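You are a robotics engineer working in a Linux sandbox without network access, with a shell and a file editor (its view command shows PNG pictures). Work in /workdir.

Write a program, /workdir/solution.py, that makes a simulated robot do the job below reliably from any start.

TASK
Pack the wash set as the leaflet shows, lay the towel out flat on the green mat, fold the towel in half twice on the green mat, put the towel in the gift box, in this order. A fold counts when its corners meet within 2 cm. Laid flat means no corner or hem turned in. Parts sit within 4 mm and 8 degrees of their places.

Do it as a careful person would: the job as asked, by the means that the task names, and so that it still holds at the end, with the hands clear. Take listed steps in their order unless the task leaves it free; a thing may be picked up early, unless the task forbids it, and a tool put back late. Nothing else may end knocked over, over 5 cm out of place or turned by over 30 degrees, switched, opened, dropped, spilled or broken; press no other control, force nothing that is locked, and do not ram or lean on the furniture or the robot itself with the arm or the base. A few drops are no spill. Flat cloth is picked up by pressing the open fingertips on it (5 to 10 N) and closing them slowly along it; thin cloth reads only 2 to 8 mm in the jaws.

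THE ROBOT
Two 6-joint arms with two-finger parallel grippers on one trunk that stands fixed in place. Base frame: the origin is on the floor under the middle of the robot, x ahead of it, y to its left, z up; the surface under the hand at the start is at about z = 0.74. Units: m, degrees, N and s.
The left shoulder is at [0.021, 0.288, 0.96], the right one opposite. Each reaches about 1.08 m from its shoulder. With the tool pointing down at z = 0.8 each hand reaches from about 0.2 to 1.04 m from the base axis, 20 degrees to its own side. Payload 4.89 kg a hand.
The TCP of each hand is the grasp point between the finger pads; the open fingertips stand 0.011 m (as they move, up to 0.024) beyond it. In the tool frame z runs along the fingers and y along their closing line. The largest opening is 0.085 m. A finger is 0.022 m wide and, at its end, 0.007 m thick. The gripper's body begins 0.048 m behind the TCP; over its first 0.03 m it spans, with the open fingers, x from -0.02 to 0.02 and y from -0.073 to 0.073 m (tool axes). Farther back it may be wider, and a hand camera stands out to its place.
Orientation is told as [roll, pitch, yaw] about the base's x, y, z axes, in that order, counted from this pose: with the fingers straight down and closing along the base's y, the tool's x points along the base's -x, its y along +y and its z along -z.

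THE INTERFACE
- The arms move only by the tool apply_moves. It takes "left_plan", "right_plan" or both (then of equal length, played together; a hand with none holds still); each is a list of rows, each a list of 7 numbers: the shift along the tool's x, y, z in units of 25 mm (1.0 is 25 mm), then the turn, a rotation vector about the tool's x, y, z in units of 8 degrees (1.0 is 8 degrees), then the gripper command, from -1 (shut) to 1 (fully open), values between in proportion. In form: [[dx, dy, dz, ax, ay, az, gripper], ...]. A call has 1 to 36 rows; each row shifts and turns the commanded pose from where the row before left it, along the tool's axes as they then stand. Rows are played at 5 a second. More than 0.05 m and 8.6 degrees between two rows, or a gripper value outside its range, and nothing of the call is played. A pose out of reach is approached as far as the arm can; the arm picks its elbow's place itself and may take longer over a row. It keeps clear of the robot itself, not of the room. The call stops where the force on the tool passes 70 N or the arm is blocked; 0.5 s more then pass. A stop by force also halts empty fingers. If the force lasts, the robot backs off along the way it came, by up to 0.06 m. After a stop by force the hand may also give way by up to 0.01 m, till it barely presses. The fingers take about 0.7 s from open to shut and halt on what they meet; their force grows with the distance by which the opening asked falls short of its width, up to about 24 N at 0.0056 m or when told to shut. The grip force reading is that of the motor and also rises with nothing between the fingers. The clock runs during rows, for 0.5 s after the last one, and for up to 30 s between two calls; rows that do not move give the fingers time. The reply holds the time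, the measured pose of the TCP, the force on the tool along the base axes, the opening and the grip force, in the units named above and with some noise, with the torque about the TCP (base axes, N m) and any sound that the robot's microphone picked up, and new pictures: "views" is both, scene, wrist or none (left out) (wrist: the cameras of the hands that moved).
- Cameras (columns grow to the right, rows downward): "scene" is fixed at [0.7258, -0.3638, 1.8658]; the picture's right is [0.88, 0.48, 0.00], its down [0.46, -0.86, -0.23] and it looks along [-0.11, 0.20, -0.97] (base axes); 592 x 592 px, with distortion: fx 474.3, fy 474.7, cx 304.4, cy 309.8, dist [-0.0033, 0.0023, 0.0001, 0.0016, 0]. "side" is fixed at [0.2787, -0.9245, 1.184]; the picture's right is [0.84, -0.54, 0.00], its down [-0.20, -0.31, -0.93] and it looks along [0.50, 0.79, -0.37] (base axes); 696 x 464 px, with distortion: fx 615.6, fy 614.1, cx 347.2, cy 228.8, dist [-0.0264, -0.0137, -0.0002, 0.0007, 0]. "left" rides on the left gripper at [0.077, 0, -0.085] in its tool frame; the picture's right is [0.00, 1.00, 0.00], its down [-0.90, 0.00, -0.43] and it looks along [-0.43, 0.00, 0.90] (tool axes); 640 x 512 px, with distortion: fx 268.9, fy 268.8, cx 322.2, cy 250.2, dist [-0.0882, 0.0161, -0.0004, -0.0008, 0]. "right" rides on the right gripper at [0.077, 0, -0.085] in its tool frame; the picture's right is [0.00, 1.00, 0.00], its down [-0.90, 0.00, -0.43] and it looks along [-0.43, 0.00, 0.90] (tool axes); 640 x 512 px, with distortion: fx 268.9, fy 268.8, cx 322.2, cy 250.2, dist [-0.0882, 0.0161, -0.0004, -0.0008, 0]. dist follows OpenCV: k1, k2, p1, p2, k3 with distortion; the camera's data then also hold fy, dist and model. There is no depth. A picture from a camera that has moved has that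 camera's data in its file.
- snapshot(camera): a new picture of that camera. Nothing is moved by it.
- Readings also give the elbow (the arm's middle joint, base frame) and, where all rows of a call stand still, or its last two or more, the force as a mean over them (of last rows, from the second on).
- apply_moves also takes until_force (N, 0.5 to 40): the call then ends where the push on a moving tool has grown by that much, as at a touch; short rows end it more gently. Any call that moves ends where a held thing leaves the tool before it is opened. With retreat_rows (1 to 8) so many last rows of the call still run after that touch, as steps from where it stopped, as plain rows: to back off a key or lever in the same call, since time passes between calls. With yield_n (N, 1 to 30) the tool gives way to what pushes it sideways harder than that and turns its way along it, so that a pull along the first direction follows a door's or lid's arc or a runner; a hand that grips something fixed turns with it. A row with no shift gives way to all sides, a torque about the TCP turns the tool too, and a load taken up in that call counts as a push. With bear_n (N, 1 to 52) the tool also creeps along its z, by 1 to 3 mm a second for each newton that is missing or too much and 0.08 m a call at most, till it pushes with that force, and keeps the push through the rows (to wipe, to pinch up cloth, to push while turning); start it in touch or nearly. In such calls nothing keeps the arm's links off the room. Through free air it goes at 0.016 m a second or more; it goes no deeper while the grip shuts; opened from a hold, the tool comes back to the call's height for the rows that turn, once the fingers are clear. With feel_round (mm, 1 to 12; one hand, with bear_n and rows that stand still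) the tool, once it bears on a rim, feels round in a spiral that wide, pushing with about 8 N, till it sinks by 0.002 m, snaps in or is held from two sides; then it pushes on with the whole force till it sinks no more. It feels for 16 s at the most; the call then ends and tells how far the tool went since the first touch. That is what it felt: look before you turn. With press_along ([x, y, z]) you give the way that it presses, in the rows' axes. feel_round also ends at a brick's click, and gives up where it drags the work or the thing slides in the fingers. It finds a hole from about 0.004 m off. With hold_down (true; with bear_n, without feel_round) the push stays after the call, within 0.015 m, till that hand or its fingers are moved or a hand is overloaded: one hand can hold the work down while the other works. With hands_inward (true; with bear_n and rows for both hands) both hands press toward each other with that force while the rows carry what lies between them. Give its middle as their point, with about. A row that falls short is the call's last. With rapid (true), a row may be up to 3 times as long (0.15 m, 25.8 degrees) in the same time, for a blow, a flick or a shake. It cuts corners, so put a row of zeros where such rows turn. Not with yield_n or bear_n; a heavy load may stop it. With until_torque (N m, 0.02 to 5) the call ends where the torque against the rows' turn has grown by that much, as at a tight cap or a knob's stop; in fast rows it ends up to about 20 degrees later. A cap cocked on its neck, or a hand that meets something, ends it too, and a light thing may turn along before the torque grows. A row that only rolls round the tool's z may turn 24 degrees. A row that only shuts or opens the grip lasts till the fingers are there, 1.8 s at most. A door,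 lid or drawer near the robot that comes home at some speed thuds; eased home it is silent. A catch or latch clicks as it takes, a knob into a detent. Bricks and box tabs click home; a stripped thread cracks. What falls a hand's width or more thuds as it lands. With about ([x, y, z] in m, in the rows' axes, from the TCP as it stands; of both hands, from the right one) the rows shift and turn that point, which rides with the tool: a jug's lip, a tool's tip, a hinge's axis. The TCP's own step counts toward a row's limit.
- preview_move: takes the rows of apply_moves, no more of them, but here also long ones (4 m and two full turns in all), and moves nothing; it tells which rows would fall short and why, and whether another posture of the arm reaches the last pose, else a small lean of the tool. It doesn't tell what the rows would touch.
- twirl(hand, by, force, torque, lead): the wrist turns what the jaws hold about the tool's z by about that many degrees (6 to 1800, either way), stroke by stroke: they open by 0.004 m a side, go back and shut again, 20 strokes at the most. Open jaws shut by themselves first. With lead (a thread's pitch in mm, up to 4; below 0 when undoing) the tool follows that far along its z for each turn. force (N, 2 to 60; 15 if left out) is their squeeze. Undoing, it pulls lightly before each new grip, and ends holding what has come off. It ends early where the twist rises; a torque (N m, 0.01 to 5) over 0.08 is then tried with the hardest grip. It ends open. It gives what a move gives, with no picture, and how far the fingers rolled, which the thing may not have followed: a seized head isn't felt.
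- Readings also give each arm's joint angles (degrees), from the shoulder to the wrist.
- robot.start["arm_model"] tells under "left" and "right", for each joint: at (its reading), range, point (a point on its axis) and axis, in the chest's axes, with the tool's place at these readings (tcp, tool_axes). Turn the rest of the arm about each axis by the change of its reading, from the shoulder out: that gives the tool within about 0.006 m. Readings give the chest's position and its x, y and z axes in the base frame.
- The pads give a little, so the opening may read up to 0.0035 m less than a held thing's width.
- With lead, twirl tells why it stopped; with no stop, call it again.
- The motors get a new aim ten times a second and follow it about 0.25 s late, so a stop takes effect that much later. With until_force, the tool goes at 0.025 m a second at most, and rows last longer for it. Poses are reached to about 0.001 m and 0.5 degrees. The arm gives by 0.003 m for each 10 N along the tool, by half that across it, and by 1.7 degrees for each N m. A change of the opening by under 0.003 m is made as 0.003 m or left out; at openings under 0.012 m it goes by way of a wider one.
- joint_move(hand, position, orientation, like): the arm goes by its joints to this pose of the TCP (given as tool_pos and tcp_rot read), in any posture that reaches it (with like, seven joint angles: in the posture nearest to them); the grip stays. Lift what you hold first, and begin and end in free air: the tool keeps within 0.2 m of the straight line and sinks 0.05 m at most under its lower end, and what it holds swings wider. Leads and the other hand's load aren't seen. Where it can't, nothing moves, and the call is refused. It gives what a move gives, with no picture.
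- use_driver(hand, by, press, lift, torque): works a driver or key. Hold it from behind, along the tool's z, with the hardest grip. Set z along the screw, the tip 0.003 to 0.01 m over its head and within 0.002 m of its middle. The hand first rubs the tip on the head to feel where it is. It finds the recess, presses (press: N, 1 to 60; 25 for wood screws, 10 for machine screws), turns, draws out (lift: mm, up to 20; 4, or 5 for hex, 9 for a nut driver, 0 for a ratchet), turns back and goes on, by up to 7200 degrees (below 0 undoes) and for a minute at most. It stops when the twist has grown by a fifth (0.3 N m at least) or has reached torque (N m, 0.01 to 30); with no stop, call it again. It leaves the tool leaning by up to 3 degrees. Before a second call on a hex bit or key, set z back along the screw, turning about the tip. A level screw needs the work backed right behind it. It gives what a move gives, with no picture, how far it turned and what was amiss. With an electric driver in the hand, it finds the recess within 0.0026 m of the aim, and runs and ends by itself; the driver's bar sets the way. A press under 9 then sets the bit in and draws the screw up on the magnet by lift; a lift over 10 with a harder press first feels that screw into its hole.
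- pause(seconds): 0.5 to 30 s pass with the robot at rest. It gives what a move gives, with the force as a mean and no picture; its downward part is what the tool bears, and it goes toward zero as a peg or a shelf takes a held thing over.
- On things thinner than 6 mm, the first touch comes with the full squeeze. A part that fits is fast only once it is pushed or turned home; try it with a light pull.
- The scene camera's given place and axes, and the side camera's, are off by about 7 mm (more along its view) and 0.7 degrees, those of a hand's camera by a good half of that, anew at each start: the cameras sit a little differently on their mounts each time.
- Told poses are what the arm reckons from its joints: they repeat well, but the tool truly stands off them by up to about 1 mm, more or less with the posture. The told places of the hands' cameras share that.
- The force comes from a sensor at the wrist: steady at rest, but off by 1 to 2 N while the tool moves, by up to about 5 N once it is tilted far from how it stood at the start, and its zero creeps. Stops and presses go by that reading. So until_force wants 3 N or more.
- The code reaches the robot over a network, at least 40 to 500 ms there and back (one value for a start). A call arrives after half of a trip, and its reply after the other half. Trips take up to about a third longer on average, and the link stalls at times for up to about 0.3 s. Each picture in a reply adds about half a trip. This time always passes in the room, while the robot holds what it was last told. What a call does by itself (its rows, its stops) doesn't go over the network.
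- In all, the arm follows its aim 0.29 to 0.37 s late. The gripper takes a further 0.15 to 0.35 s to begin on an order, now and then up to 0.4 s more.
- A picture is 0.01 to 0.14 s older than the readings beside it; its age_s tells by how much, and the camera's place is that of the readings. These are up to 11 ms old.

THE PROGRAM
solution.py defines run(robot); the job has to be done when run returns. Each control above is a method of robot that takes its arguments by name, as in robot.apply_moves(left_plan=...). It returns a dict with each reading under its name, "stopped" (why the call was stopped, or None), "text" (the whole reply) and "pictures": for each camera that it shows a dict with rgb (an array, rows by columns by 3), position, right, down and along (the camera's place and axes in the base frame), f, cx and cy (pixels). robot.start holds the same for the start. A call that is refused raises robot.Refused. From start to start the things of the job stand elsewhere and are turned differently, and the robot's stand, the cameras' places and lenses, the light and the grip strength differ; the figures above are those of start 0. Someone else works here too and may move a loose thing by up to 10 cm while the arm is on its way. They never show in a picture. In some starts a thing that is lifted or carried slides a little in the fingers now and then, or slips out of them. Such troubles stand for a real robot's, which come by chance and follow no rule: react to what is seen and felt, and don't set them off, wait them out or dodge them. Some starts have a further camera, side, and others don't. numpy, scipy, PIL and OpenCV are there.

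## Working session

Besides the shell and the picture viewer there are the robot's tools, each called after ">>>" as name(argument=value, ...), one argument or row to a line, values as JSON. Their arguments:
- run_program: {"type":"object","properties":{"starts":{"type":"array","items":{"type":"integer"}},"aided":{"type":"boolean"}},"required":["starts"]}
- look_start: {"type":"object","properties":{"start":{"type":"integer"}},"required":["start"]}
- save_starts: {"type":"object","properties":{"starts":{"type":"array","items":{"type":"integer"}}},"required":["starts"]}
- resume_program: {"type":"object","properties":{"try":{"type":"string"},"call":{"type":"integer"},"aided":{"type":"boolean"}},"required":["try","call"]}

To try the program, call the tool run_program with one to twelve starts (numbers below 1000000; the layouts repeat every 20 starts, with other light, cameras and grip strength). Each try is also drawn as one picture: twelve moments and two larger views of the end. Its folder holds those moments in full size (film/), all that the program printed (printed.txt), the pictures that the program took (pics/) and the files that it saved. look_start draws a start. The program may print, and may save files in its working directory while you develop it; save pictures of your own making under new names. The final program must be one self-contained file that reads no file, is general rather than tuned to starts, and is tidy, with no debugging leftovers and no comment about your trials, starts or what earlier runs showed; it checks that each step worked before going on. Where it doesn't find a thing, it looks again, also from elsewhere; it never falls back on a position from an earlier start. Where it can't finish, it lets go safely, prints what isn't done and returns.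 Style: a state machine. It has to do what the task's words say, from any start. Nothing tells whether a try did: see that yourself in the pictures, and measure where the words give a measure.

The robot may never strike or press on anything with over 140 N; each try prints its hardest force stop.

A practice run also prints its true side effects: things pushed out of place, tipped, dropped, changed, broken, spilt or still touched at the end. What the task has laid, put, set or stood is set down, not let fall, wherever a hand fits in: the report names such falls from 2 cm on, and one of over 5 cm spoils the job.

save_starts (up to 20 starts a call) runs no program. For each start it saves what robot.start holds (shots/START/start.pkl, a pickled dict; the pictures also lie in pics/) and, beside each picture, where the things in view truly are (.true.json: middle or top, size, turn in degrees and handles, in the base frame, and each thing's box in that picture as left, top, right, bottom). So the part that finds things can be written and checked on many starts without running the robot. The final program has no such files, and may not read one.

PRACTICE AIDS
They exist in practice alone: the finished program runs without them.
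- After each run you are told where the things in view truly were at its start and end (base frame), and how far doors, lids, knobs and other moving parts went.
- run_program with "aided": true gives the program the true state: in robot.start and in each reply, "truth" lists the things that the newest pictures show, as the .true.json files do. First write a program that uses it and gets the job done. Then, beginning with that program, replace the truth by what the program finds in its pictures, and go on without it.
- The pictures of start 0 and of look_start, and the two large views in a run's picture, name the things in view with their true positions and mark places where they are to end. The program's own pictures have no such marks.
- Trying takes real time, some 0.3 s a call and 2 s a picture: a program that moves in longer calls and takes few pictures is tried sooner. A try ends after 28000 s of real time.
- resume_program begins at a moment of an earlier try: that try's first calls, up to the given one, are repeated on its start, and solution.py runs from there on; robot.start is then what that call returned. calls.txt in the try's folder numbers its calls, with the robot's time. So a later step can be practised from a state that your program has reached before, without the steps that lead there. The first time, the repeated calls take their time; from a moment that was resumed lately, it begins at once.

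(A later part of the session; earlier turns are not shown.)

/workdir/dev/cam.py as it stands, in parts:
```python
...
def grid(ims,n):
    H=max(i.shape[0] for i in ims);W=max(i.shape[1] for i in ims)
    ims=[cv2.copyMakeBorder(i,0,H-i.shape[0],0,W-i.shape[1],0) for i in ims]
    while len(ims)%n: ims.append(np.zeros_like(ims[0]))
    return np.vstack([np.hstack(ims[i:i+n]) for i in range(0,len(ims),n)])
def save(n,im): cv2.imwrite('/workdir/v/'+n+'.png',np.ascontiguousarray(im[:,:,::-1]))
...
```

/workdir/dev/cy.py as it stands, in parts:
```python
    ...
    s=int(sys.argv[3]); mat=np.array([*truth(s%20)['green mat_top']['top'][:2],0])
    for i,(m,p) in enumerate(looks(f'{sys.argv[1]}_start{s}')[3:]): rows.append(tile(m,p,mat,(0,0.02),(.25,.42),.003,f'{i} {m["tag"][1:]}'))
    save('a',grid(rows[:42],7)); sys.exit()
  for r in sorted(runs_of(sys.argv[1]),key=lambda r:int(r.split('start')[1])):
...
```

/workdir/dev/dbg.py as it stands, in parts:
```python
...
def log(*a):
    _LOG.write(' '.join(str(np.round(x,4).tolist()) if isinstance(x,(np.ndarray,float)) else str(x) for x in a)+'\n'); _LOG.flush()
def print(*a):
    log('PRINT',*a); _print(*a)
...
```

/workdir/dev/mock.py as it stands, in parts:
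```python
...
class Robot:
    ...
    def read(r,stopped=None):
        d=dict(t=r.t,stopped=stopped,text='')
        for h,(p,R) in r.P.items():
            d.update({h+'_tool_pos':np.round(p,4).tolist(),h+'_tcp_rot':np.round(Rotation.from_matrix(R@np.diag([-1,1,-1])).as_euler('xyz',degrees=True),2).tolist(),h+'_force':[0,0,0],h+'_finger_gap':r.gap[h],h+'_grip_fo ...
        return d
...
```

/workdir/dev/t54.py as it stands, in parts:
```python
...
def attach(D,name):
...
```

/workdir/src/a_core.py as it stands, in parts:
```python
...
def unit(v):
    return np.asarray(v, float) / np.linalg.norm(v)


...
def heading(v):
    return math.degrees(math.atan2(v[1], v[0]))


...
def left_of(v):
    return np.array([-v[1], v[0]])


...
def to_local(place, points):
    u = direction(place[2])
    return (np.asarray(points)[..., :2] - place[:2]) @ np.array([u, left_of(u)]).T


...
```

>>> run_program(
  starts=[72,73,74,75,76,77,78,79,80,81,83,86],
  aided=true,
)

```text
start 72: the program ran to its end; ended at 742 s after 321 calls; force stops 0; side effects: none; picture: runs/025_start72/film.png
truly, at the start (base frame, m): tooth mug middle [0.515, -0.485, 0.785], turned 53.0 degrees; shampoo bottle middle [0.541, -0.285, 0.786], turned 13.0 degrees; shower gel bottle middle [0.53, -0.218, 0.786], turned -157.0 degrees; toothpaste tube middle [0.645, -0.541, 0.793], turned -22.0 degrees; travel toothbrush middle [0.561, -0.347, 0.797], turned -106.0 degrees; guest soap middle [0.539, -0.415, 0.773], turned 179.0 degrees; floss pack middle [0.51, -0.347, 0.769], turned -149.0 degrees; towel middle [0.652, 0.308, 0.758], its own corners [[0.646, 0.398, 0.744], [0.705, 0.29, 0.742], [0.589, 0.168, 0.745], [0.57, 0.365, 0.744]], 37% lying open; green mat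 top [0.67, 0.055, 0.742], turned -90.0 degrees; gift box top [0.725, -0.268, 0.744], turned -90.0 degrees; gift box middle [0.725, -0.33, 0.76], turned -90.0 degrees; leaflet middle [1.009, -0.246, 0.873], turned -104.0 degrees
truly, at the end (base frame, m): tooth mug middle [0.515, -0.485, 0.785], turned 53.0 degrees; shampoo bottle middle [0.541, -0.285, 0.786], turned 13.0 degrees; shower gel bottle middle [0.53, -0.218, 0.786], turned -157.0 degrees; toothpaste tube middle [0.645, -0.541, 0.793], turned -22.0 degrees; travel toothbrush middle [0.561, -0.347, 0.797], turned -106.0 degrees; guest soap middle [0.539, -0.415, 0.773], turned 179.0 degrees; floss pack middle [0.51, -0.347, 0.769], turned -149.0 degrees; towel middle [0.509, -0.025, 0.754], its own corners [[0.468, -0.111, 0.769], [0.457, -0.115, 0.743], [0.454, -0.101, 0.75], [0.451, -0.107, 0.756]], 27% lying open; green mat top [0.67, 0.055, 0.742], turned -90.0 degrees; gift box top [0.725, -0.268, 0.744], turned -90.0 degrees
Stopped: could not slide the towel to the edge of the table. Not done: put the towel in the gift box.
drag*9 spread*8 fold_first*3 draw_near*3 fold_second*3 slide_out*11 unfold*3 check_overhang*8

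start 73: the program ran to its end; ended at 832 s after 316 calls; force stops 0; side effects: none; picture: runs/025_start73/film.png
truly, at the start (base frame, m): tooth mug middle [0.645, -0.449, 0.785], turned 163.0 degrees; shampoo bottle middle [0.639, -0.366, 0.786], turned 60.0 degrees; shower gel bottle middle [0.657, -0.193, 0.786], turned 41.0 degrees; toothpaste tube middle [0.593, -0.114, 0.793], turned -73.0 degrees; travel toothbrush middle [0.686, -0.305, 0.797], turned -102.0 degrees; guest soap middle [0.591, -0.187, 0.773], turned -156.0 degrees; floss pack middle [0.597, -0.279, 0.769], turned 142.0 degrees; towel middle [0.709, 0.383, 0.757], its own corners [[0.68, 0.471, 0.745], [0.767, 0.373, 0.743], [0.686, 0.24, 0.745], [0.612, 0.422, 0.744]], 38% lying open; green mat top [0.77, 0.105, 0.742], turned -90.0 degrees; gift box top [0.825, -0.218, 0.744], turned -90.0 degrees; gift box middle [0.825, -0.28, 0.76], turned -90.0 degrees
truly, at the end (base frame, m): tooth mug middle [0.645, -0.449, 0.785], turned 163.0 degrees; shampoo bottle middle [0.639, -0.366, 0.786], turned 60.0 degrees; shower gel bottle middle [0.657, -0.193, 0.786], turned 41.0 degrees; toothpaste tube middle [0.593, -0.114, 0.793], turned -73.0 degrees; travel toothbrush middle [0.686, -0.305, 0.797], turned -102.0 degrees; guest soap middle [0.591, -0.187, 0.773], turned -156.0 degrees; floss pack middle [0.597, -0.279, 0.769], turned 142.0 degrees; towel middle [0.821, -0.211, 0.756], its own corners [[0.751, -0.283, 0.747], [0.76, -0.289, 0.764], [0.747, -0.275, 0.762], [0.743, -0.271, 0.752]], 27% lying open; green mat top [0.77, 0.105, 0.742], turned -90.0 degrees; gift box top [0.825, -0.218, 0.744], turned -90.0 degrees
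drag*10 spread*10 fold_first*3 draw_near*3 fold_second*3 slide_out*3 unfold*3

start 74: the program ran to its end; ended at 793 s after 302 calls; force stops 0; side effects: none; picture: runs/025_start74/film.png
truly, at the start (base frame, m): tooth mug middle [0.695, -0.58, 0.785], turned 9.0 degrees; shampoo bottle middle [0.676, -0.471, 0.786], turned 70.0 degrees; shower gel bottle middle [0.656, -0.201, 0.786], turned -176.0 degrees; toothpaste tube middle [0.711, -0.295, 0.793], turned 126.0 degrees; travel toothbrush middle [0.735, -0.412, 0.797], turned -74.0 degrees; guest soap middle [0.688, -0.361, 0.773], turned 112.0 degrees; floss pack middle [0.66, -0.262, 0.769], turned -84.0 degrees; towel middle [0.852, 0.294, 0.758], its own corners [[0.854, 0.385, 0.744], [0.904, 0.27, 0.743], [0.781, 0.162, 0.745], [0.776, 0.355, 0.743]], 38% lying open; green mat top [0.82, 0.005, 0.742], turned -90.0 degrees; gift box top [0.875, -0.318, 0.744], turned -90.0 degrees; gift box middle [0.875, -0.38, 0.76], turned -90.0 degrees
truly, at the end (base frame, m): tooth mug middle [0.695, -0.58, 0.785], turned 9.0 degrees; shampoo bottle middle [0.676, -0.471, 0.786], turned 70.0 degrees; shower gel bottle middle [0.656, -0.201, 0.786], turned -176.0 degrees; toothpaste tube middle [0.711, -0.295, 0.793], turned 124.0 degrees; travel toothbrush middle [0.735, -0.412, 0.797], turned -74.0 degrees; guest soap middle [0.688, -0.361, 0.773], turned 112.0 degrees; floss pack middle [0.66, -0.262, 0.769], turned -84.0 degrees; towel middle [0.873, -0.312, 0.757], its own corners [[0.796, -0.375, 0.761], [0.797, -0.373, 0.754], [0.803, -0.383, 0.747], [0.808, -0.385, 0.764]], 26% lying open; green mat top [0.82, 0.005, 0.742], turned -90.0 degrees; gift box top [0.875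, -0.318, 0.744], turned -90.0 degrees
drag*8 spread*10 fold_first*3 draw_near*3 fold_second*3 slide_out*3 unfold*3

start 75: the program ran to its end; ended at 781 s after 304 calls; force stops 0; side effects: none; picture: runs/025_start75/film.png
truly, at the start (base frame, m): tooth mug middle [0.767, -0.582, 0.785], turned -18.0 degrees; shampoo bottle middle [0.766, -0.211, 0.786], turned -46.0 degrees; shower gel bottle middle [0.693, -0.42, 0.786], turned 70.0 degrees; toothpaste tube middle [0.703, -0.264, 0.793], turned -3.0 degrees; travel toothbrush middle [0.76, -0.379, 0.797], turned -88.0 degrees; guest soap middle [0.757, -0.309, 0.773], turned -76.0 degrees; floss pack middle [0.704, -0.185, 0.769], turned -93.0 degrees; towel middle [0.806, 0.359, 0.758], its own corners [[0.779, 0.446, 0.745], [0.858, 0.348, 0.742], [0.777, 0.223, 0.745], [0.713, 0.405, 0.743]], 36% lying open; green mat top [0.87, 0.055, 0.742], turned -90.0 degrees; gift box top [0.925, -0.268, 0.744], turned -90.0 degrees; gift box middle [0.925, -0.33, 0.76], turned -90.0 degrees
truly, at the end (base frame, m): tooth mug middle [0.767, -0.582, 0.785], turned -18.0 degrees; shampoo bottle middle [0.766, -0.211, 0.786], turned -46.0 degrees; shower gel bottle middle [0.693, -0.42, 0.786], turned 70.0 degrees; toothpaste tube middle [0.703, -0.264, 0.793], turned -3.0 degrees; travel toothbrush middle [0.76, -0.379, 0.797], turned -88.0 degrees; guest soap middle [0.757, -0.309, 0.773], turned -76.0 degrees; floss pack middle [0.704, -0.185, 0.769], turned -93.0 degrees; towel middle [0.918, -0.266, 0.756], its own corners [[0.849, -0.34, 0.753], [0.838, -0.318, 0.752], [0.852, -0.334, 0.749], [0.853, -0.341, 0.76]], 27% lying open; green mat top [0.87, 0.055, 0.742], turned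 -90.0 degrees; gift box top [0.925, -0.268, 0.744], turned -90.0 degrees
drag*11 spread*8 fold_first*3 draw_near*3 fold_second*3 slide_out*3 unfold*4

start 76: the program ran to its end; ended at 822 s after 316 calls; force stops 0; side effects: none; picture: runs/025_start76/film.png
truly, at the start (base frame, m): tooth mug middle [0.55, -0.498, 0.785], turned 36.0 degrees; shampoo bottle middle [0.576, -0.127, 0.786], turned -149.0 degrees; shower gel bottle middle [0.547, -0.401, 0.786], turned 29.0 degrees; toothpaste tube middle [0.545, -0.267, 0.793], turned 180.0 degrees; travel toothbrush middle [0.485, -0.279, 0.797], turned -78.0 degrees; guest soap middle [0.511, -0.139, 0.773], turned 179.0 degrees; floss pack middle [0.537, -0.203, 0.769], turned 75.0 degrees; towel middle [0.685, 0.378, 0.758], its own corners [[0.651, 0.461, 0.745], [0.74, 0.37, 0.742], [0.677, 0.244, 0.745], [0.591, 0.413, 0.743]], 36% lying open; green mat top [0.67, 0.105, 0.742], turned -90.0 degrees; gift box top [0.725, -0.218, 0.744], turned -90.0 degrees; gift box middle [0.725, -0.28, 0.76], turned -90.0 degrees; leaflet middle [1.003, -0.257, 0.873], turned -103.0 degrees
truly, at the end (base frame, m): tooth mug middle [0.55, -0.498, 0.785], turned 36.0 degrees; shampoo bottle middle [0.576, -0.127, 0.786], turned -149.0 degrees; shower gel bottle middle [0.547, -0.401, 0.786], turned 29.0 degrees; toothpaste tube middle [0.545, -0.267, 0.793], turned 180.0 degrees; travel toothbrush middle [0.485, -0.279, 0.797], turned -78.0 degrees; guest soap middle [0.511, -0.139, 0.773], turned 179.0 degrees; floss pack middle [0.537, -0.203, 0.769], turned 75.0 degrees; towel middle [0.72, -0.214, 0.757], its own corners [[0.651, -0.284, 0.747], [0.657, -0.291, 0.757], [0.646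, -0.286, 0.755], [0.641, -0.267, 0.753]], 27% lying open; green mat top [0.67, 0.105, 0.742], turned -90.0 degrees; gift box top [0.725, -0.218, 0.744], turned -90.0 degrees
drag*11 spread*11 fold_first*3 draw_near*3 fold_second*3 slide_out*3 unfold*3

start 77: the program ran to its end; ended at 565 s after 239 calls; force stops 0; side effects: none; picture: runs/025_start77/film.png
truly, at the start (base frame, m): tooth mug middle [0.711, -0.363, 0.785], turned -103.0 degrees; shampoo bottle middle [0.606, -0.044, 0.786], turned 89.0 degrees; shower gel bottle middle [0.65, -0.266, 0.786], turned -64.0 degrees; toothpaste tube middle [0.708, -0.048, 0.793], turned -15.0 degrees; travel toothbrush middle [0.729, -0.119, 0.797], turned -94.0 degrees; guest soap middle [0.645, -0.14, 0.773], turned -131.0 degrees; floss pack middle [0.712, -0.174, 0.769], turned -56.0 degrees; towel middle [0.831, 0.468, 0.757], its own corners [[0.787, 0.55, 0.745], [0.888, 0.472, 0.742], [0.821, 0.318, 0.745], [0.72, 0.495, 0.744]], 39% lying open; green mat top [0.82, 0.205, 0.742], turned -90.0 degrees; gift box top [0.875, -0.118, 0.744], turned -90.0 degrees; gift box middle [0.875, -0.18, 0.76], turned -90.0 degrees
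truly, at the end (base frame, m): tooth mug middle [0.711, -0.363, 0.785], turned -103.0 degrees; shampoo bottle middle [0.606, -0.044, 0.786], turned 89.0 degrees; shower gel bottle middle [0.65, -0.266, 0.786], turned -64.0 degrees; toothpaste tube middle [0.708, -0.048, 0.793], turned -15.0 degrees; travel toothbrush middle [0.683, -0.094, 0.75], turned -31.0 degrees; guest soap middle [0.644, -0.14, 0.773], turned -130.0 degrees; floss pack middle [0.712, -0.174, 0.769], turned -56.0 degrees; towel middle [0.871, -0.117, 0.756], its own corners [[0.795, -0.185, 0.754], [0.802, -0.189, 0.747], [0.809, -0.191, 0.76], [0.793, -0.168, 0.765]], 28% lying open; green mat top [0.82, 0.205, 0.742], turned -90.0 degrees; gift box top [0.875, -0.118, 0.744], turned -90.0 degrees
drag*5 spread*7 fold_first*3 draw_near*3 fold_second*3 slide_out*3 unfold*2

start 78: the program ran to its end; ended at 819 s after 322 calls; force stops 0; side effects: none; picture: runs/025_start78/film.png
truly, at the start (base frame, m): tooth mug middle [0.679, -0.554, 0.785], turned -123.0 degrees; shampoo bottle middle [0.559, -0.169, 0.786], turned -160.0 degrees; shower gel bottle middle [0.602, -0.432, 0.786], turned -50.0 degrees; toothpaste tube middle [0.619, -0.139, 0.793], turned 121.0 degrees; travel toothbrush middle [0.624, -0.329, 0.797], turned -77.0 degrees; guest soap middle [0.574, -0.351, 0.773], turned -49.0 degrees; floss pack middle [0.604, -0.268, 0.769], turned 64.0 degrees; towel middle [0.742, 0.356, 0.758], its own corners [[0.747, 0.446, 0.744], [0.793, 0.331, 0.743], [0.664, 0.226, 0.745], [0.668, 0.423, 0.744]], 38% lying open; green mat top [0.72, 0.105, 0.742], turned -90.0 degrees; gift box top [0.775, -0.218, 0.744], turned -90.0 degrees; gift box middle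 [0.775, -0.28, 0.76], turned -90.0 degrees
truly, at the end (base frame, m): tooth mug middle [0.679, -0.554, 0.785], turned -123.0 degrees; shampoo bottle middle [0.559, -0.169, 0.786], turned -160.0 degrees; shower gel bottle middle [0.602, -0.432, 0.786], turned -50.0 degrees; toothpaste tube middle [0.619, -0.139, 0.793], turned 121.0 degrees; travel toothbrush middle [0.624, -0.329, 0.797], turned -77.0 degrees; guest soap middle [0.574, -0.351, 0.773], turned -49.0 degrees; floss pack middle [0.604, -0.268, 0.769], turned 64.0 degrees; towel middle [0.77, -0.217, 0.756], its own corners [[0.698, -0.287, 0.758], [0.695, -0.282, 0.751], [0.706, -0.289, 0.747], [0.71, -0.292, 0.763]], 27% lying open; green mat top [0.72, 0.105, 0.742], turned -90.0 degrees; gift box top [0.775, -0.218, 0.744], turned -90.0 degrees
drag*8 spread*13 fold_first*3 draw_near*3 fold_second*3 slide_out*3 unfold*2

start 79: the program ran to its end; ended at 586 s after 248 calls; force stops 0; side effects: none; picture: runs/025_start79/film.png
truly, at the start (base frame, m): tooth mug middle [0.656, -0.284, 0.785], turned 76.0 degrees; shampoo bottle middle [0.653, -0.154, 0.786], turned -167.0 degrees; shower gel bottle middle [0.727, -0.462, 0.786], turned 48.0 degrees; toothpaste tube middle [0.727, -0.265, 0.793], turned -98.0 degrees; travel toothbrush middle [0.738, -0.343, 0.797], turned -85.0 degrees; guest soap middle [0.709, -0.4, 0.773], turned 11.0 degrees; floss pack middle [0.715, -0.152, 0.769], turned 22.0 degrees; towel middle [0.875, 0.393, 0.76], its own corners [[0.894, 0.478, 0.744], [0.908, 0.36, 0.742], [0.8, 0.292, 0.745], [0.818, 0.477, 0.743]], 34% lying open; green mat top [0.82, 0.105, 0.742], turned -90.0 degrees; gift box top [0.875, -0.218, 0.744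], turned -90.0 degrees
truly, at the end (base frame, m): tooth mug middle [0.656, -0.284, 0.785], turned 76.0 degrees; shampoo bottle middle [0.653, -0.154, 0.786], turned -167.0 degrees; shower gel bottle middle [0.727, -0.462, 0.786], turned 48.0 degrees; toothpaste tube middle [0.727, -0.265, 0.793], turned -98.0 degrees; travel toothbrush middle [0.738, -0.343, 0.797], turned -85.0 degrees; guest soap middle [0.709, -0.4, 0.773], turned 11.0 degrees; floss pack middle [0.715, -0.152, 0.769], turned 22.0 degrees; towel middle [0.873, -0.215, 0.757], its own corners [[0.796, -0.283, 0.761], [0.794, -0.276, 0.754], [0.804, -0.283, 0.747], [0.809, -0.284, 0.769]], 26% lying open; green mat top [0.82, 0.105, 0.742], turned -90.0 degrees; gift box top [0.875, -0.218, 0.744], turned -90.0 degrees
drag*5 spread*7 fold_first*3 draw_near*3 fold_second*3 slide_out*3 unfold*2

start 80: the program ran to its end; ended at 1301 s after 478 calls; force stops 0; side effects: none; picture: runs/025_start80/film.png
truly, at the start (base frame, m): tooth mug middle [0.62, -0.503, 0.785], turned -72.0 degrees; shampoo bottle middle [0.649, -0.417, 0.786], turned 130.0 degrees; shower gel bottle middle [0.771, -0.551, 0.786], turned -139.0 degrees; toothpaste tube middle [0.59, -0.313, 0.793], turned 129.0 degrees; travel toothbrush middle [0.639, -0.353, 0.797], turned -66.0 degrees; guest soap middle [0.636, -0.257, 0.773], turned 0.0 degrees; floss pack middle [0.585, -0.167, 0.769], turned 69.0 degrees; towel middle [0.763, 0.457, 0.759], its own corners [[0.733, 0.541, 0.745], [0.813, 0.446, 0.742], [0.751, 0.326, 0.743], [0.667, 0.498, 0.744]], 35% lying open; green mat top [0.77, 0.105, 0.742], turned -90.0 degrees; gift box top [0.825, -0.218, 0.744], turned -90.0 degrees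; gift box middle [0.825, -0.28, 0.76], turned -90.0 degrees
truly, at the end (base frame, m): tooth mug middle [0.62, -0.503, 0.785], turned -72.0 degrees; shampoo bottle middle [0.649, -0.417, 0.786], turned 130.0 degrees; shower gel bottle middle [0.771, -0.551, 0.786], turned -139.0 degrees; toothpaste tube middle [0.59, -0.313, 0.793], turned 129.0 degrees; travel toothbrush middle [0.639, -0.353, 0.797], turned -66.0 degrees; guest soap middle [0.636, -0.257, 0.773], turned 0.0 degrees; floss pack middle [0.585, -0.167, 0.769], turned 69.0 degrees; towel middle [0.822, -0.218, 0.756], its own corners [[0.742, -0.281, 0.754], [0.746, -0.286, 0.762], [0.761, -0.289, 0.769], [0.744, -0.277, 0.748]], 26% lying open; green mat top [0.77, 0.105, 0.742], turned -90.0 degrees; gift box top [0.825, -0.218, 0.744], turned -90.0 degrees
drag*15 spread*22 fold_first*4 unfold*5 draw_near*3 fold_second*3 slide_out*3

start 81: the program ran to its end; ended at 824 s after 328 calls; force stops 0; side effects: none; picture: runs/025_start81/film.png
truly, at the start (base frame, m): tooth mug middle [0.572, -0.392, 0.785], turned -103.0 degrees; shampoo bottle middle [0.54, -0.22, 0.786], turned 53.0 degrees; shower gel bottle middle [0.577, -0.323, 0.786], turned 8.0 degrees; toothpaste tube middle [0.601, -0.193, 0.793], turned -7.0 degrees; travel toothbrush middle [0.633, -0.353, 0.797], turned -88.0 degrees; guest soap middle [0.609, -0.511, 0.773], turned 16.0 degrees; floss pack middle [0.622, -0.27, 0.769], turned -4.0 degrees; towel middle [0.742, 0.375, 0.758], its own corners [[0.744, 0.464, 0.744], [0.793, 0.35, 0.742], [0.681, 0.243, 0.745], [0.665, 0.439, 0.744]], 37% lying open; green mat top [0.72, 0.105, 0.742], turned -90.0 degrees; gift box top [0.775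, -0.218, 0.744], turned -90.0 degrees; gift box middle [0.775, -0.28, 0.76], turned -90.0 degrees
truly, at the end (base frame, m): tooth mug middle [0.572, -0.392, 0.785], turned -103.0 degrees; shampoo bottle middle [0.54, -0.22, 0.786], turned 53.0 degrees; shower gel bottle middle [0.577, -0.323, 0.786], turned 8.0 degrees; toothpaste tube middle [0.601, -0.193, 0.793], turned -7.0 degrees; travel toothbrush middle [0.633, -0.353, 0.797], turned -88.0 degrees; guest soap middle [0.609, -0.511, 0.773], turned 16.0 degrees; floss pack middle [0.622, -0.27, 0.769], turned -4.0 degrees; towel middle [0.771, -0.216, 0.756], its own corners [[0.708, -0.293, 0.764], [0.698, -0.289, 0.751], [0.692, -0.274, 0.753], [0.693, -0.272, 0.758]], 27% lying open; green mat top [0.72, 0.105, 0.742], turned -90.0 degrees; gift box top [0.775, -0.218, 0.744], turned -90.0 degrees
drag*9 spread*12 unfold*4 fold_first*3 draw_near*3 fold_second*3 slide_out*3

start 83: the program ran to its end; ended at 1374 s after 472 calls; force stops 0; side effects: none; picture: runs/025_start83/film.png
truly, at the start (base frame, m): tooth mug middle [0.508, -0.223, 0.785], turned 44.0 degrees; shampoo bottle middle [0.55, -0.039, 0.786], turned -28.0 degrees; shower gel bottle middle [0.571, -0.312, 0.786], turned -108.0 degrees; toothpaste tube middle [0.513, -0.37, 0.793], turned -112.0 degrees; travel toothbrush middle [0.506, -0.127, 0.797], turned -116.0 degrees; guest soap middle [0.721, -0.423, 0.773], turned 87.0 degrees; floss pack middle [0.547, -0.119, 0.769], turned -96.0 degrees; towel middle [0.605, 0.449, 0.758], its own corners [[0.61, 0.538, 0.744], [0.655, 0.422, 0.743], [0.535, 0.32, 0.745], [0.532, 0.512, 0.743]], 37% lying open; green mat top [0.67, 0.205, 0.742], turned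 -90.0 degrees; gift box top [0.725, -0.118, 0.744], turned -90.0 degrees; gift box middle [0.725, -0.18, 0.76], turned -90.0 degrees; leaflet middle [1.039, -0.109, 0.873], turned -82.0 degrees
truly, at the end (base frame, m): tooth mug middle [0.508, -0.223, 0.785], turned 44.0 degrees; shampoo bottle middle [0.55, -0.039, 0.786], turned -28.0 degrees; shower gel bottle middle [0.571, -0.312, 0.786], turned -108.0 degrees; toothpaste tube middle [0.513, -0.37, 0.793], turned -112.0 degrees; travel toothbrush middle [0.506, -0.127, 0.797], turned -116.0 degrees; guest soap middle [0.721, -0.423, 0.773], turned 87.0 degrees; floss pack middle [0.547, -0.119, 0.769], turned -96.0 degrees; towel middle [0.721, -0.115, 0.756], its own corners [[0.648, -0.183, 0.747], [0.642, -0.177, 0.755], [0.644, -0.181, 0.76], [0.658, -0.185, 0.768]], 26% lying open; green mat top [0.67, 0.205, 0.742], turned -90.0 degrees; gift box top [0.725, -0.118, 0.744], turned -90.0 degrees
drag*20 spread*18 fold_first*3 draw_near*3 fold_second*3 slide_out*3 unfold*6

start 86: the program ran to its end; ended at 688 s after 248 calls; force stops 0; side effects: none; picture: runs/025_start86/film.png
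truly, at the start (base frame, m): tooth mug middle [0.733, -0.352, 0.785], turned -85.0 degrees; shampoo bottle middle [0.695, -0.163, 0.786], turned 81.0 degrees; shower gel bottle middle [0.674, -0.274, 0.786], turned -60.0 degrees; toothpaste tube middle [0.71, -0.028, 0.793], turned 147.0 degrees; travel toothbrush middle [0.778, -0.254, 0.797], turned -75.0 degrees; guest soap middle [0.717, -0.218, 0.773], turned 161.0 degrees; floss pack middle [0.769, -0.111, 0.769], turned 48.0 degrees; towel middle [0.81, 0.483, 0.758], its own corners [[0.809, 0.573, 0.744], [0.863, 0.461, 0.743], [0.746, 0.35, 0.745], [0.732, 0.545, 0.744]], 37% lying open; green mat top [0.87, 0.205, 0.742], turned -90.0 degrees; gift box top [0.925, -0.118, 0.744], turned -90.0 degrees
truly, at the end (base frame, m): tooth mug middle [0.733, -0.352, 0.785], turned -85.0 degrees; shampoo bottle middle [0.695, -0.163, 0.786], turned 81.0 degrees; shower gel bottle middle [0.674, -0.274, 0.786], turned -60.0 degrees; toothpaste tube middle [0.71, -0.028, 0.793], turned 146.0 degrees; travel toothbrush middle [0.778, -0.254, 0.797], turned -75.0 degrees; guest soap middle [0.717, -0.218, 0.773], turned 161.0 degrees; floss pack middle [0.769, -0.111, 0.769], turned 48.0 degrees; towel middle [0.923, -0.116, 0.756], its own corners [[0.855, -0.188, 0.747], [0.844, -0.181, 0.753], [0.847, -0.184, 0.758], [0.863, -0.188, 0.772]], 26% lying open; green mat top [0.87, 0.205, 0.742], turned -90.0 degrees; gift box top [0.925, -0.118, 0.744], turned -90.0 degrees
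drag*7 spread*5 fold_first*3 draw_near*3 fold_second*3 slide_out*3 unfold*2
```

```bash
cd /workdir/dev; python3 cy.py 025 still
```

```text
72 R -5,-7 L -2,-8 |F2 -6,-6 -2,-4 -2,6 =13 still=0.6
72 R -22,-1 L -7,-4 |F2 -21,0 -3,8 7,18 =33 still=1
72 R -16,0 L -5,-8 |F2 -13,2 -8,-3 2,14 =20 still=1
73 R -5,-4 L 5,-11 |F2 -5,-4 -6,-7 -11,2 =11 still=0.6
73 R -16,-1 L -6,-5 |F2 -16,-3 -4,-1 4,13 =26 still=1
73 R -11,0 L -7,-5 |F2 -12,0 -9,2 4,11 =19 |box -12,-8 -8,-4 6,9 =25/28 at -4,7 still=1
74 R -21,-3 L -6,-6 |F2 -22,-2 -2,7 3,11 =28 still=1
74 R -19,-9 L -4,-8 |F2 -19,-7 1,5 7,13 =33 still=1
74 R -10,-4 L -10,-5 |F2 -11,-3 -7,-1 1,7 =16 |box -10,-6 -8,-7 2,5 =16/19 at -2,6 still=0.6
75 R -19,-8 L -12,-8 |F2 -22,-7 -5,1 3,4 =27 still=1
75 R -2,-1 L -16,-7 |F2 -2,0 -19,3 4,13 =25 still=0.6
75 R -16,-5 L 1,-10 |F2 -15,-6 8,5 6,7 =25 |box -16,-14 6,-3 7,1 =27/29 at -7,2 still=1
76 R -5,-4 L -3,-6 |F2 -5,-3 -5,-5 1,5 =12 still=0.6
76 R -13,-6 L 9,-12 |F2 -13,-4 -3,-3 -9,4 =14 still=0.6
76 R -15,-9 L 3,-9 |F2 -16,-6 1,-5 3,4 =21 |box -17,-10 2,-5 7,6 =29/29 at -5,4 still=0.6
77 R -22,-4 L -11,-8 |F2 -24,-3 -5,9 6,17 =36 still=1
77 R -10,-6 L 1,-6 |F2 -11,-6 -5,-3 -6,9 =16 still=1
77 R -7,-4 L -15,-9 |F2 -8,-3 -28,-8 -2,5 =29 |box -4,-7 -21,-9 2,7 =28/29 at -4,1 still=1
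78 R -3,-2 L -4,-8 |F2 -2,-3 -2,-5 3,7 =13 still=0.6
78 R -7,-5 L -11,-9 |F2 -6,-6 -14,-4 -1,9 =18 still=1
78 R -5,-3 L -1,-4 |F2 -7,-4 -3,-4 -1,8 =13 |box -7,-11 -2,-8 3,4 =18/22 at -5,1 still=1
79 R -5,-5 L -3,-7 |F2 -2,-5 -4,-11 1,3 =15 still=1
79 R -13,-10 L -1,-13 |F2 -15,-4 -10,-8 1,7 =19 still=0.6
79 R -10,-6 L -1,-8 |F2 -10,-7 -4,-5 -6,8 =16 |box -7,-10 0,-8 1,5 =17/23 at -2,3 still=0.6
80 R -6,-2 L 5,-9 still=0.6
80 R -5,-3 L -4,-4 |F2 -5,-4 -5,0 0,12 =17 still=0.6
80 R -20,-4 L -2,-6 |F2 -17,-3 1,0 3,12 =25 still=1
80 R 0,-4 L -1,-7 |F2 0,-2 1,-3 2,13 =16 |box 4,-2 9,2 12,17 =21/30 at -3,0 still=0.6
81 R -14,-6 L -5,-9 |F2 -14,-7 2,-2 7,8 =26 still=1
81 R -8,-2 L -4,-13 |F2 -7,-4 -6,-7 -1,3 =11 still=0.6
81 R -17,-7 L -15,-9 |F2 -17,-5 -19,-4 3,10 =26 |box -15,-6 -17,-5 4,10 =26/27 at -4,2 still=1
83 R -4,-7 L 10,-8 |F2 -5,-6 -5,-3 -10,3 =10 still=0.6
83 R -6,-5 L -54,-13 |F2 -6,-3 -61,0 -3,12 =61 still=0.6
83 R -6,-7 L 5,-10 |F2 -8,-5 -3,0 -2,9 =15 |box -6,-6 -2,-4 2,10 =18/23 at -4,3 still=1
86 R 0,-2 L -2,-7 |F2 0,-4 2,-3 4,10 =15 still=1
86 R -2,-5 L -4,-6 |F2 -2,-5 1,-5 2,9 =15 still=1
86 R -9,-9 L -3,-6 |F2 -8,-9 -6,-4 -4,9 =18 |box -7,-11 -4,-8 0,8 =20/28 at -2,2 still=1
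```

View /workdir/v/a.png

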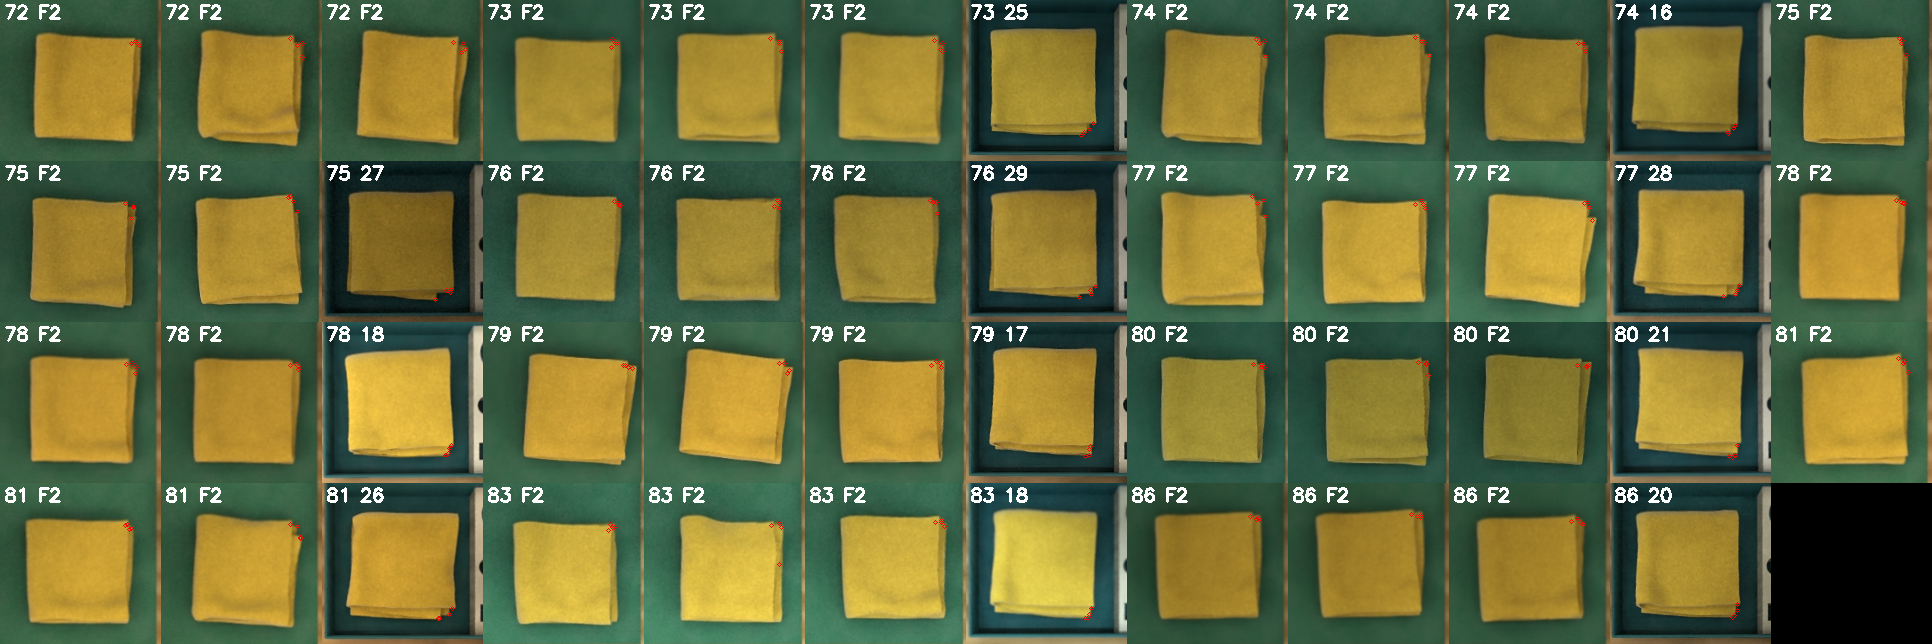

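```bash
cd /workdir/dev; python3 ds.py 017 018 024 025; cat > t59.py <<'EOF'
from t54 import *
attach(D,'fold_first'); X=[]
from collections import Counter
cnt=Counter()
for c in D:
    s=c.get('seg_fold_first')
    if not s or not c.get('pre_fold_first'): continue
    PP=[eval(l[6:]) for l in open(f"/workdir/runs/{c['run']}/log.txt") if l.startswith('PARAM')]
    ks=[k for k,_ in s]; i=max(j for j,k in enumerate(ks) if k.startswith('stroke') or k=='_so2'); gi=[j for j,k in enumerate(ks) if k=='gather']
    F=c['C']['flat']; C=c['C']['fold_first']; Q=np.array(c['pre_fold_first'][-1][0]['truth']['towel']['own_corners'])[c['order']]; out=-left_of(unit((F[3]-F[0])[:2])); pl=lambda p:np.array([*p[:2],heading(out)])
    for h,top,bot in(('right',1,0),('left',2,3)):
        g=s[gi[-1]][1][h]; e=s[i-1][1][h]; pre=s[gi[0]-1][1][h]
        ins=-to_local(pl(pre['tip']),F[top])[0]; adv=to_local(pl(pre['tip']),g['tip'])[0]; mv=to_local(pl(F[bot]),Q[bot])[0]; mv2=to_local(pl(Q[bot]),C[bot])[0]; b=to_local(pl(e['tip']),Q[bot])[0]; d=to_local(pl(C[bot]),C[top])[0]
        q=to_local(pl(e['tip']),Q[top])[0]
        X.append([int(c['run'][:3]),c['s'],h=='left',ins*1e3,adv*1e3,g['gap']*1e3,e['gap']*1e3,len(gi),np.degrees(np.arccos(-e['R'][2,2])),F[top,2]*1e3-742,F[bot,2]*1e3-742,mv*1e3,mv2*1e3,b*1e3,(b+d)*1e3,d*1e3,q*1e3,(Q[top,2]-e['tip'][2])*1e3])
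X=np.array(X); np.save('/tmp/X1.npy',X)
print('run s left ins adv gap gap_end ngath lean ztop zbot mv mv2 b lead d qx qz')
for h in(0,1):
  for lo,hi in((-9,5),(5,13),(13,30)):
    Y=X[(X[:,2]==h)&(X[:,4]>lo)&(X[:,4]<=hi)]
    if lo>0:
      for x in Y[np.argsort(Y[:,14])]: print(' '.join('%5.1f'%v if j in(5,6) else '%4.0f'%v for j,v in enumerate(x)))
    print('mean',' '.join('%4.1f'%v for v in Y.mean(0)[3:])); print('  sd',' '.join('%4.1f'%v for v in Y.std(0)[3:]))
EOF
python3 t59.py
```

```text
74 59
run s left ins adv gap gap_end ngath lean ztop zbot mv mv2 b lead d qx qz
mean 18.2  1.5  6.9  5.5  1.0  4.7  7.2  7.4 -3.0  0.9 40.7 41.0  0.3 -1.6  7.3
  sd  1.5  0.4  1.0  1.2  0.0  5.5  3.4  2.3  5.4  1.4  6.8  7.4  4.8  0.7  6.4
  25   79    0   18   13   3.0   2.2    1    8    9   10    4    0   45   31  -14   -4   25
  25   76    0   18   12   6.5   4.2    1    0    3    5    4    0   46   32  -13   -2    3
  25   76    0   18   11   7.2   4.6    1    0    7    6    8    0   50   34  -16   -2    5
  25   74    0   20   12   7.5   6.0    1    0    3    9    4   -1   46   37  -10   -1    2
  25   75    0   15   11   6.7   6.0    1   10    3   15   -2    4   39   37   -2   -1    1
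  25   79    0   20   12   6.7   4.4    1   12    3    9    5    1   48   37  -10   -1    1
  25   81    0   17   12   6.5   4.3    1    0    3    3    3    3   46   38   -8   -2    2
  25   80    0   20   11   6.8   4.9    1    4    3    3    1   -7   49   43   -6   -2    2
  25   73    0   18   12   7.3   6.6    1    0    9    7    6    2   48   43   -5   -2    6
  25   83    0   21   12   4.0   4.0    1    0    8   11    7   44   49   45   -5  -13   -5
  25   72    0   19   12   6.7   6.5    1    0    8    7    7    0   50   45   -5   -2    6
  25   80    0   20   13   7.9   7.6    1    0    8   12    3    2   44   45    1   -1    1
  25   80    0   20   13   8.5   7.6    1    0    9    8    8    1   50   45   -5   -2    3
  25   83    0   23   12   4.0   4.0    1    0    3    3   -1   45   53   46   -6  -15   -4
  25   78    0   18   12   7.0   6.6    1    0   10    7    9    3   49   46   -3   -2    7
  25   76    0   20   12   6.8   6.8    1    0    9    9   10    5   52   46   -5   -2    4
mean 19.1 11.9  6.4  5.4  1.0  2.3  6.1  7.8  4.7  6.3 47.7 40.6 -7.0 -3.4  3.8
  sd  1.7  0.5  1.4  1.5  0.0  3.9  2.8  3.3  3.3 14.7  3.3  5.2  4.4  4.1  6.3
  25   74    0   18   18   4.5   4.0    1    0   10    6    2    0   45   24  -21   -1   23
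  25   72    0   18   19   5.3   4.8    1    0    3    5    4    0   47   25  -22   -1    4
  25   77    0   17   19   4.3   4.0    1   18   10    9    7    0   49   27  -22   -5   17
  25   75    0   17   19   4.0   3.2    1   10    6    9    0    1   45   29  -16   -3   20
  25   74    0   18   19   7.3   4.5    1    0    3    5    4    0   49   29  -19   -1    2
  25   75    0   16   18   6.7   4.3    1   12    6   10    6    1   51   32  -19   -2    4
  25   81    0   18   18   6.7   5.6    1    0    3    9    8   -1   49   32  -17   -1    2
  25   72    0   18   19   7.9   5.6    1    0    4    4    3    0   48   32  -16   -1    3
  25   80    0   20   19   6.5   5.2    1    0    3    6    9    0   54   34  -20   -1    2
  25   73    0   20   18   6.3   4.6    1    0    3    3    8    0   50   34  -16   -1    3
  25   81    0   19   19   6.7   4.0    1    0    3    7    8    0   50   37  -14   -1    3
  25   78    0   18   19   7.0   5.9    1    0    3    3    3    2   45   37   -7   -1    3
  25   77    0   18   19   7.9   5.2    1   18    3   10    4    0   48   37  -10   -2    3
  25   73    0   20   18   6.3   4.6    1    0    7    6    6   -1   49   38  -11   -2    2
  25   78    0   20   18   6.2   4.3    1    0    7   10    4   -0   45   40   -5   -0    4
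  25   79    0   19   19   5.6   4.8    1    8    3    5    1    1   44   40   -5   -1    1
  25   77    0   19   19   6.8   4.3    1   24    4    4    3    0   48   40   -7   -5   10
  25   86    0   18   19   6.4   3.8    1   32    3    5   11    0   53   43  -10   -2    1
  25   86    0   19   18   6.1   4.5    1   40    5   16   11    5   48   46   -3   -2    1
  25   83    0   21   18   4.0   4.0    1    0    3    7   12   32   53   47   -6  -13   -5
  25   86    0   18   19   6.1   6.1    1   32   10    9   26    1   66   66   -0   -4    2
mean 18.6 18.6  6.1  4.6  1.0  9.4  4.9  7.0  6.7  2.0 49.3 36.6 -12.7 -2.4  5.1
  sd  1.2  0.4  1.1  0.7  0.0 12.7  2.5  3.0  5.4  6.9  4.5  8.9  6.7  2.7  6.7
mean 19.4  1.3  6.6  5.2  1.0  0.6  4.2 10.5 -11.9  1.1 34.7 36.4  1.8 -1.3  4.3
  sd  1.7  0.4  0.9  0.8  0.0  1.4  2.6  3.7  3.6  1.6  5.5  4.8  5.5  0.6  5.8
  25   83    1   21   11   5.8   5.8    1    0    7    5    1   44   44  -11  -55  -17   -2
  25   75    1   16   11   6.5   4.3    1    4    4    9    2    0   45   30  -16   -1    2
  25   74    1   18   11   7.3   4.5    1    4    3   11   -0    0   41   31  -10   -1    4
  25   72    1   21   11   6.0   4.3    1    0    3   11   -7   -1   34   32   -2   -1    3
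  25   81    1   17   12   4.0   4.0    1    0    3    3   -6    2   39   34   -5   -1    1
  25   80    1   20   12   7.2   4.9    1    0    3   12   -3   -1   39   35   -4   -2   -0
  25   78    1   19   12   7.4   4.3    1    0    3   14    1    1   39   35   -4   -1    2
  25   79    1   19   12   5.9   5.6    1    0    5    3   -8   -1   37   36   -1   -2    3
  25   79    1   19   12   6.3   4.4    1    0    3    3   -4   -1   40   38   -2   -1    4
  25   76    1   18   13   6.1   4.6    1    0    5   14   -4    1   36   38    2   -1    7
  25   76    1   19   12   6.5   4.6    1    0    3   12    1   -1   41   38   -3   -1    3
  25   73    1   21   12   6.3   4.6    1    0    3   14   -5    0   33   39    6   -1    2
  25   76    1   18   12   6.5   6.1    1    0    8    8   -6    0   36   44    8   -2   12
  25   80    1   22   11   6.8   5.9    1    0    3    5    2    1   45   45   -0  -17   -3
  25   80    1   22   12   4.9   4.9    1    0    3    9   -1   48   42   46    4  -15   -1
  25   83    1   23   12   7.9   7.9    1    0    3   13   -1   -4   38   48    9   -0    1
mean 19.6 11.7  6.3  5.0  1.0  0.7  3.9  9.1 -2.3  5.5 39.3 34.8 -4.5 -4.0  2.3
  sd  1.9  0.5  0.9  1.0  0.0  1.2  1.5  4.0  3.2 15.4  3.5 13.0 14.4  5.9  3.4
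  25   77    1   16   19   4.9   2.9    1    0   16   10    3    0   45   30  -16    0   23
  25   81    1   19   18   6.5   4.0    1    0    3    8    3    0   46   31  -15   -0    2
  25   77    1   17   19   5.9   4.3    1    0    3   13    1   -1   43   31  -11   -1    3
  25   78    1   20   18   6.2   4.3    1    0    3    8    4   -1   44   32  -12   -1    2
  25   75    1   19   19   6.7   4.3    1    6    3   11    2    0   46   34  -12   -2    1
  25   73    1   18   18   5.9   3.8    1    1   10   14    3    2   41   35   -7   -2    5
  25   72    1   18   18   6.0   4.8    1    0    4    9   -1    1   40   35   -5   -0    9
  25   74    1   20   19   7.3   4.5    1    0    3   14    2    0   41   36   -6   -0    2
  25   86    1   19   18   6.4   4.5    1    0    3   10    1   -7   41   36   -5   -1    2
  25   79    1   19   19   6.3   4.4    1    0    3   11   -0    1   40   37   -3   -1    2
  25   74    1   19   19   6.7   6.0    1    0    3    7   -2   -0   42   38   -4   -1    3
  25   72    1   19   18   6.5   4.3    1    0    3    5    1    0   45   38   -7   -1    2
  25   75    1   17   19   6.7   6.5    1    6    3   11   -6   -3   37   39    1   -1    2
  25   73    1   18   19   6.3   3.8    1    0    3    3    3    1   44   39   -6   -1    1
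  25   81    1   18   19   5.3   4.8    1    0    3    3   -0   -1   44   39   -4   -1    2
  25   86    1   19   19   5.8   4.8    1    0    3    3   -1    0   43   40   -3   -1    2
  25   86    1   21   19   5.8   4.8    1    2    3   13    5    0   42   40   -2   -1    2
  25   78    1   19   18   7.0   4.3    1    0    3   10    2   -1   43   42   -1   -1    3
  25   77    1   18   18   6.8   6.5    1    0    5   11   -2    0   42   43    1   -2    2
  25   80    1   20   18   6.8   6.5    1    0    5    8    3   -1   46   44   -2   -1    6
  25   83    1   19   20   4.3   4.3    1    0    3    4    0   -7   43   48    5   -1    2
mean 18.7 18.6  6.2  4.7  1.0  0.8  4.2  8.9  1.0 -0.8 42.8 37.4 -5.4 -1.0  3.7
  sd  1.1  0.6  0.7  0.9  0.0  1.7  3.1  3.5  2.4  2.2  2.2  4.5  5.2  0.5  4.7
```

```bash
cd /workdir/dev; python3 - <<'EOF'
import re
s=open('cy.py').read()
s=s.replace("save('a',grid(rows[:42],7))","save('a',grid(rows[int((sys.argv[4:] or [0])[0]):][:56],8))").replace("(.25,.42),.003,","(.25,.36),.003,")
open('cy.py','w').write(s)
EOF
for d in ../runs/025_*; do echo $(basename $d) $(grep STATE $d/log.txt | awk '{print $2}' | sed -e 's/^drag$/d/;s/^spread$/s/;s/^unfold$/U/;s/^fold_first$/F/' | grep -x '[dsUF]' | tr -d '\n'); done; python3 cy.py 025 seq 83; cp ../v/a.png ../v/b.png; python3 cy.py 025 seq 80
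```

```text
025_start72 dsFUddssFUddssdssdUddsF
025_start73 ddsFUddssdssFUdsdddUssdssF
025_start74 dsFUsddssFUdsdssdsdUdssF
025_start75 dsFUddddUsdsdssFUdddssdUsF
025_start76 ddsFUddsssFUddsssddUdssdsdsF
025_start77 dsFUsdsFUdssdsdsF
025_start78 ddsFUddssdssFUsssdssdsdssF
025_start79 dssFUddsFUdssdssF
025_start80 dssssFUssddsssFUddssdsssdUdsdssFUddddUdsssdssF
025_start81 ddsddUssFUdsddsdUssFUssdsssF
025_start83 dsFUddssddUddddUsdssdsFUssdssddssdUdsdsdsdUdssF
025_start86 ddsFUddsdsFUddssF
```

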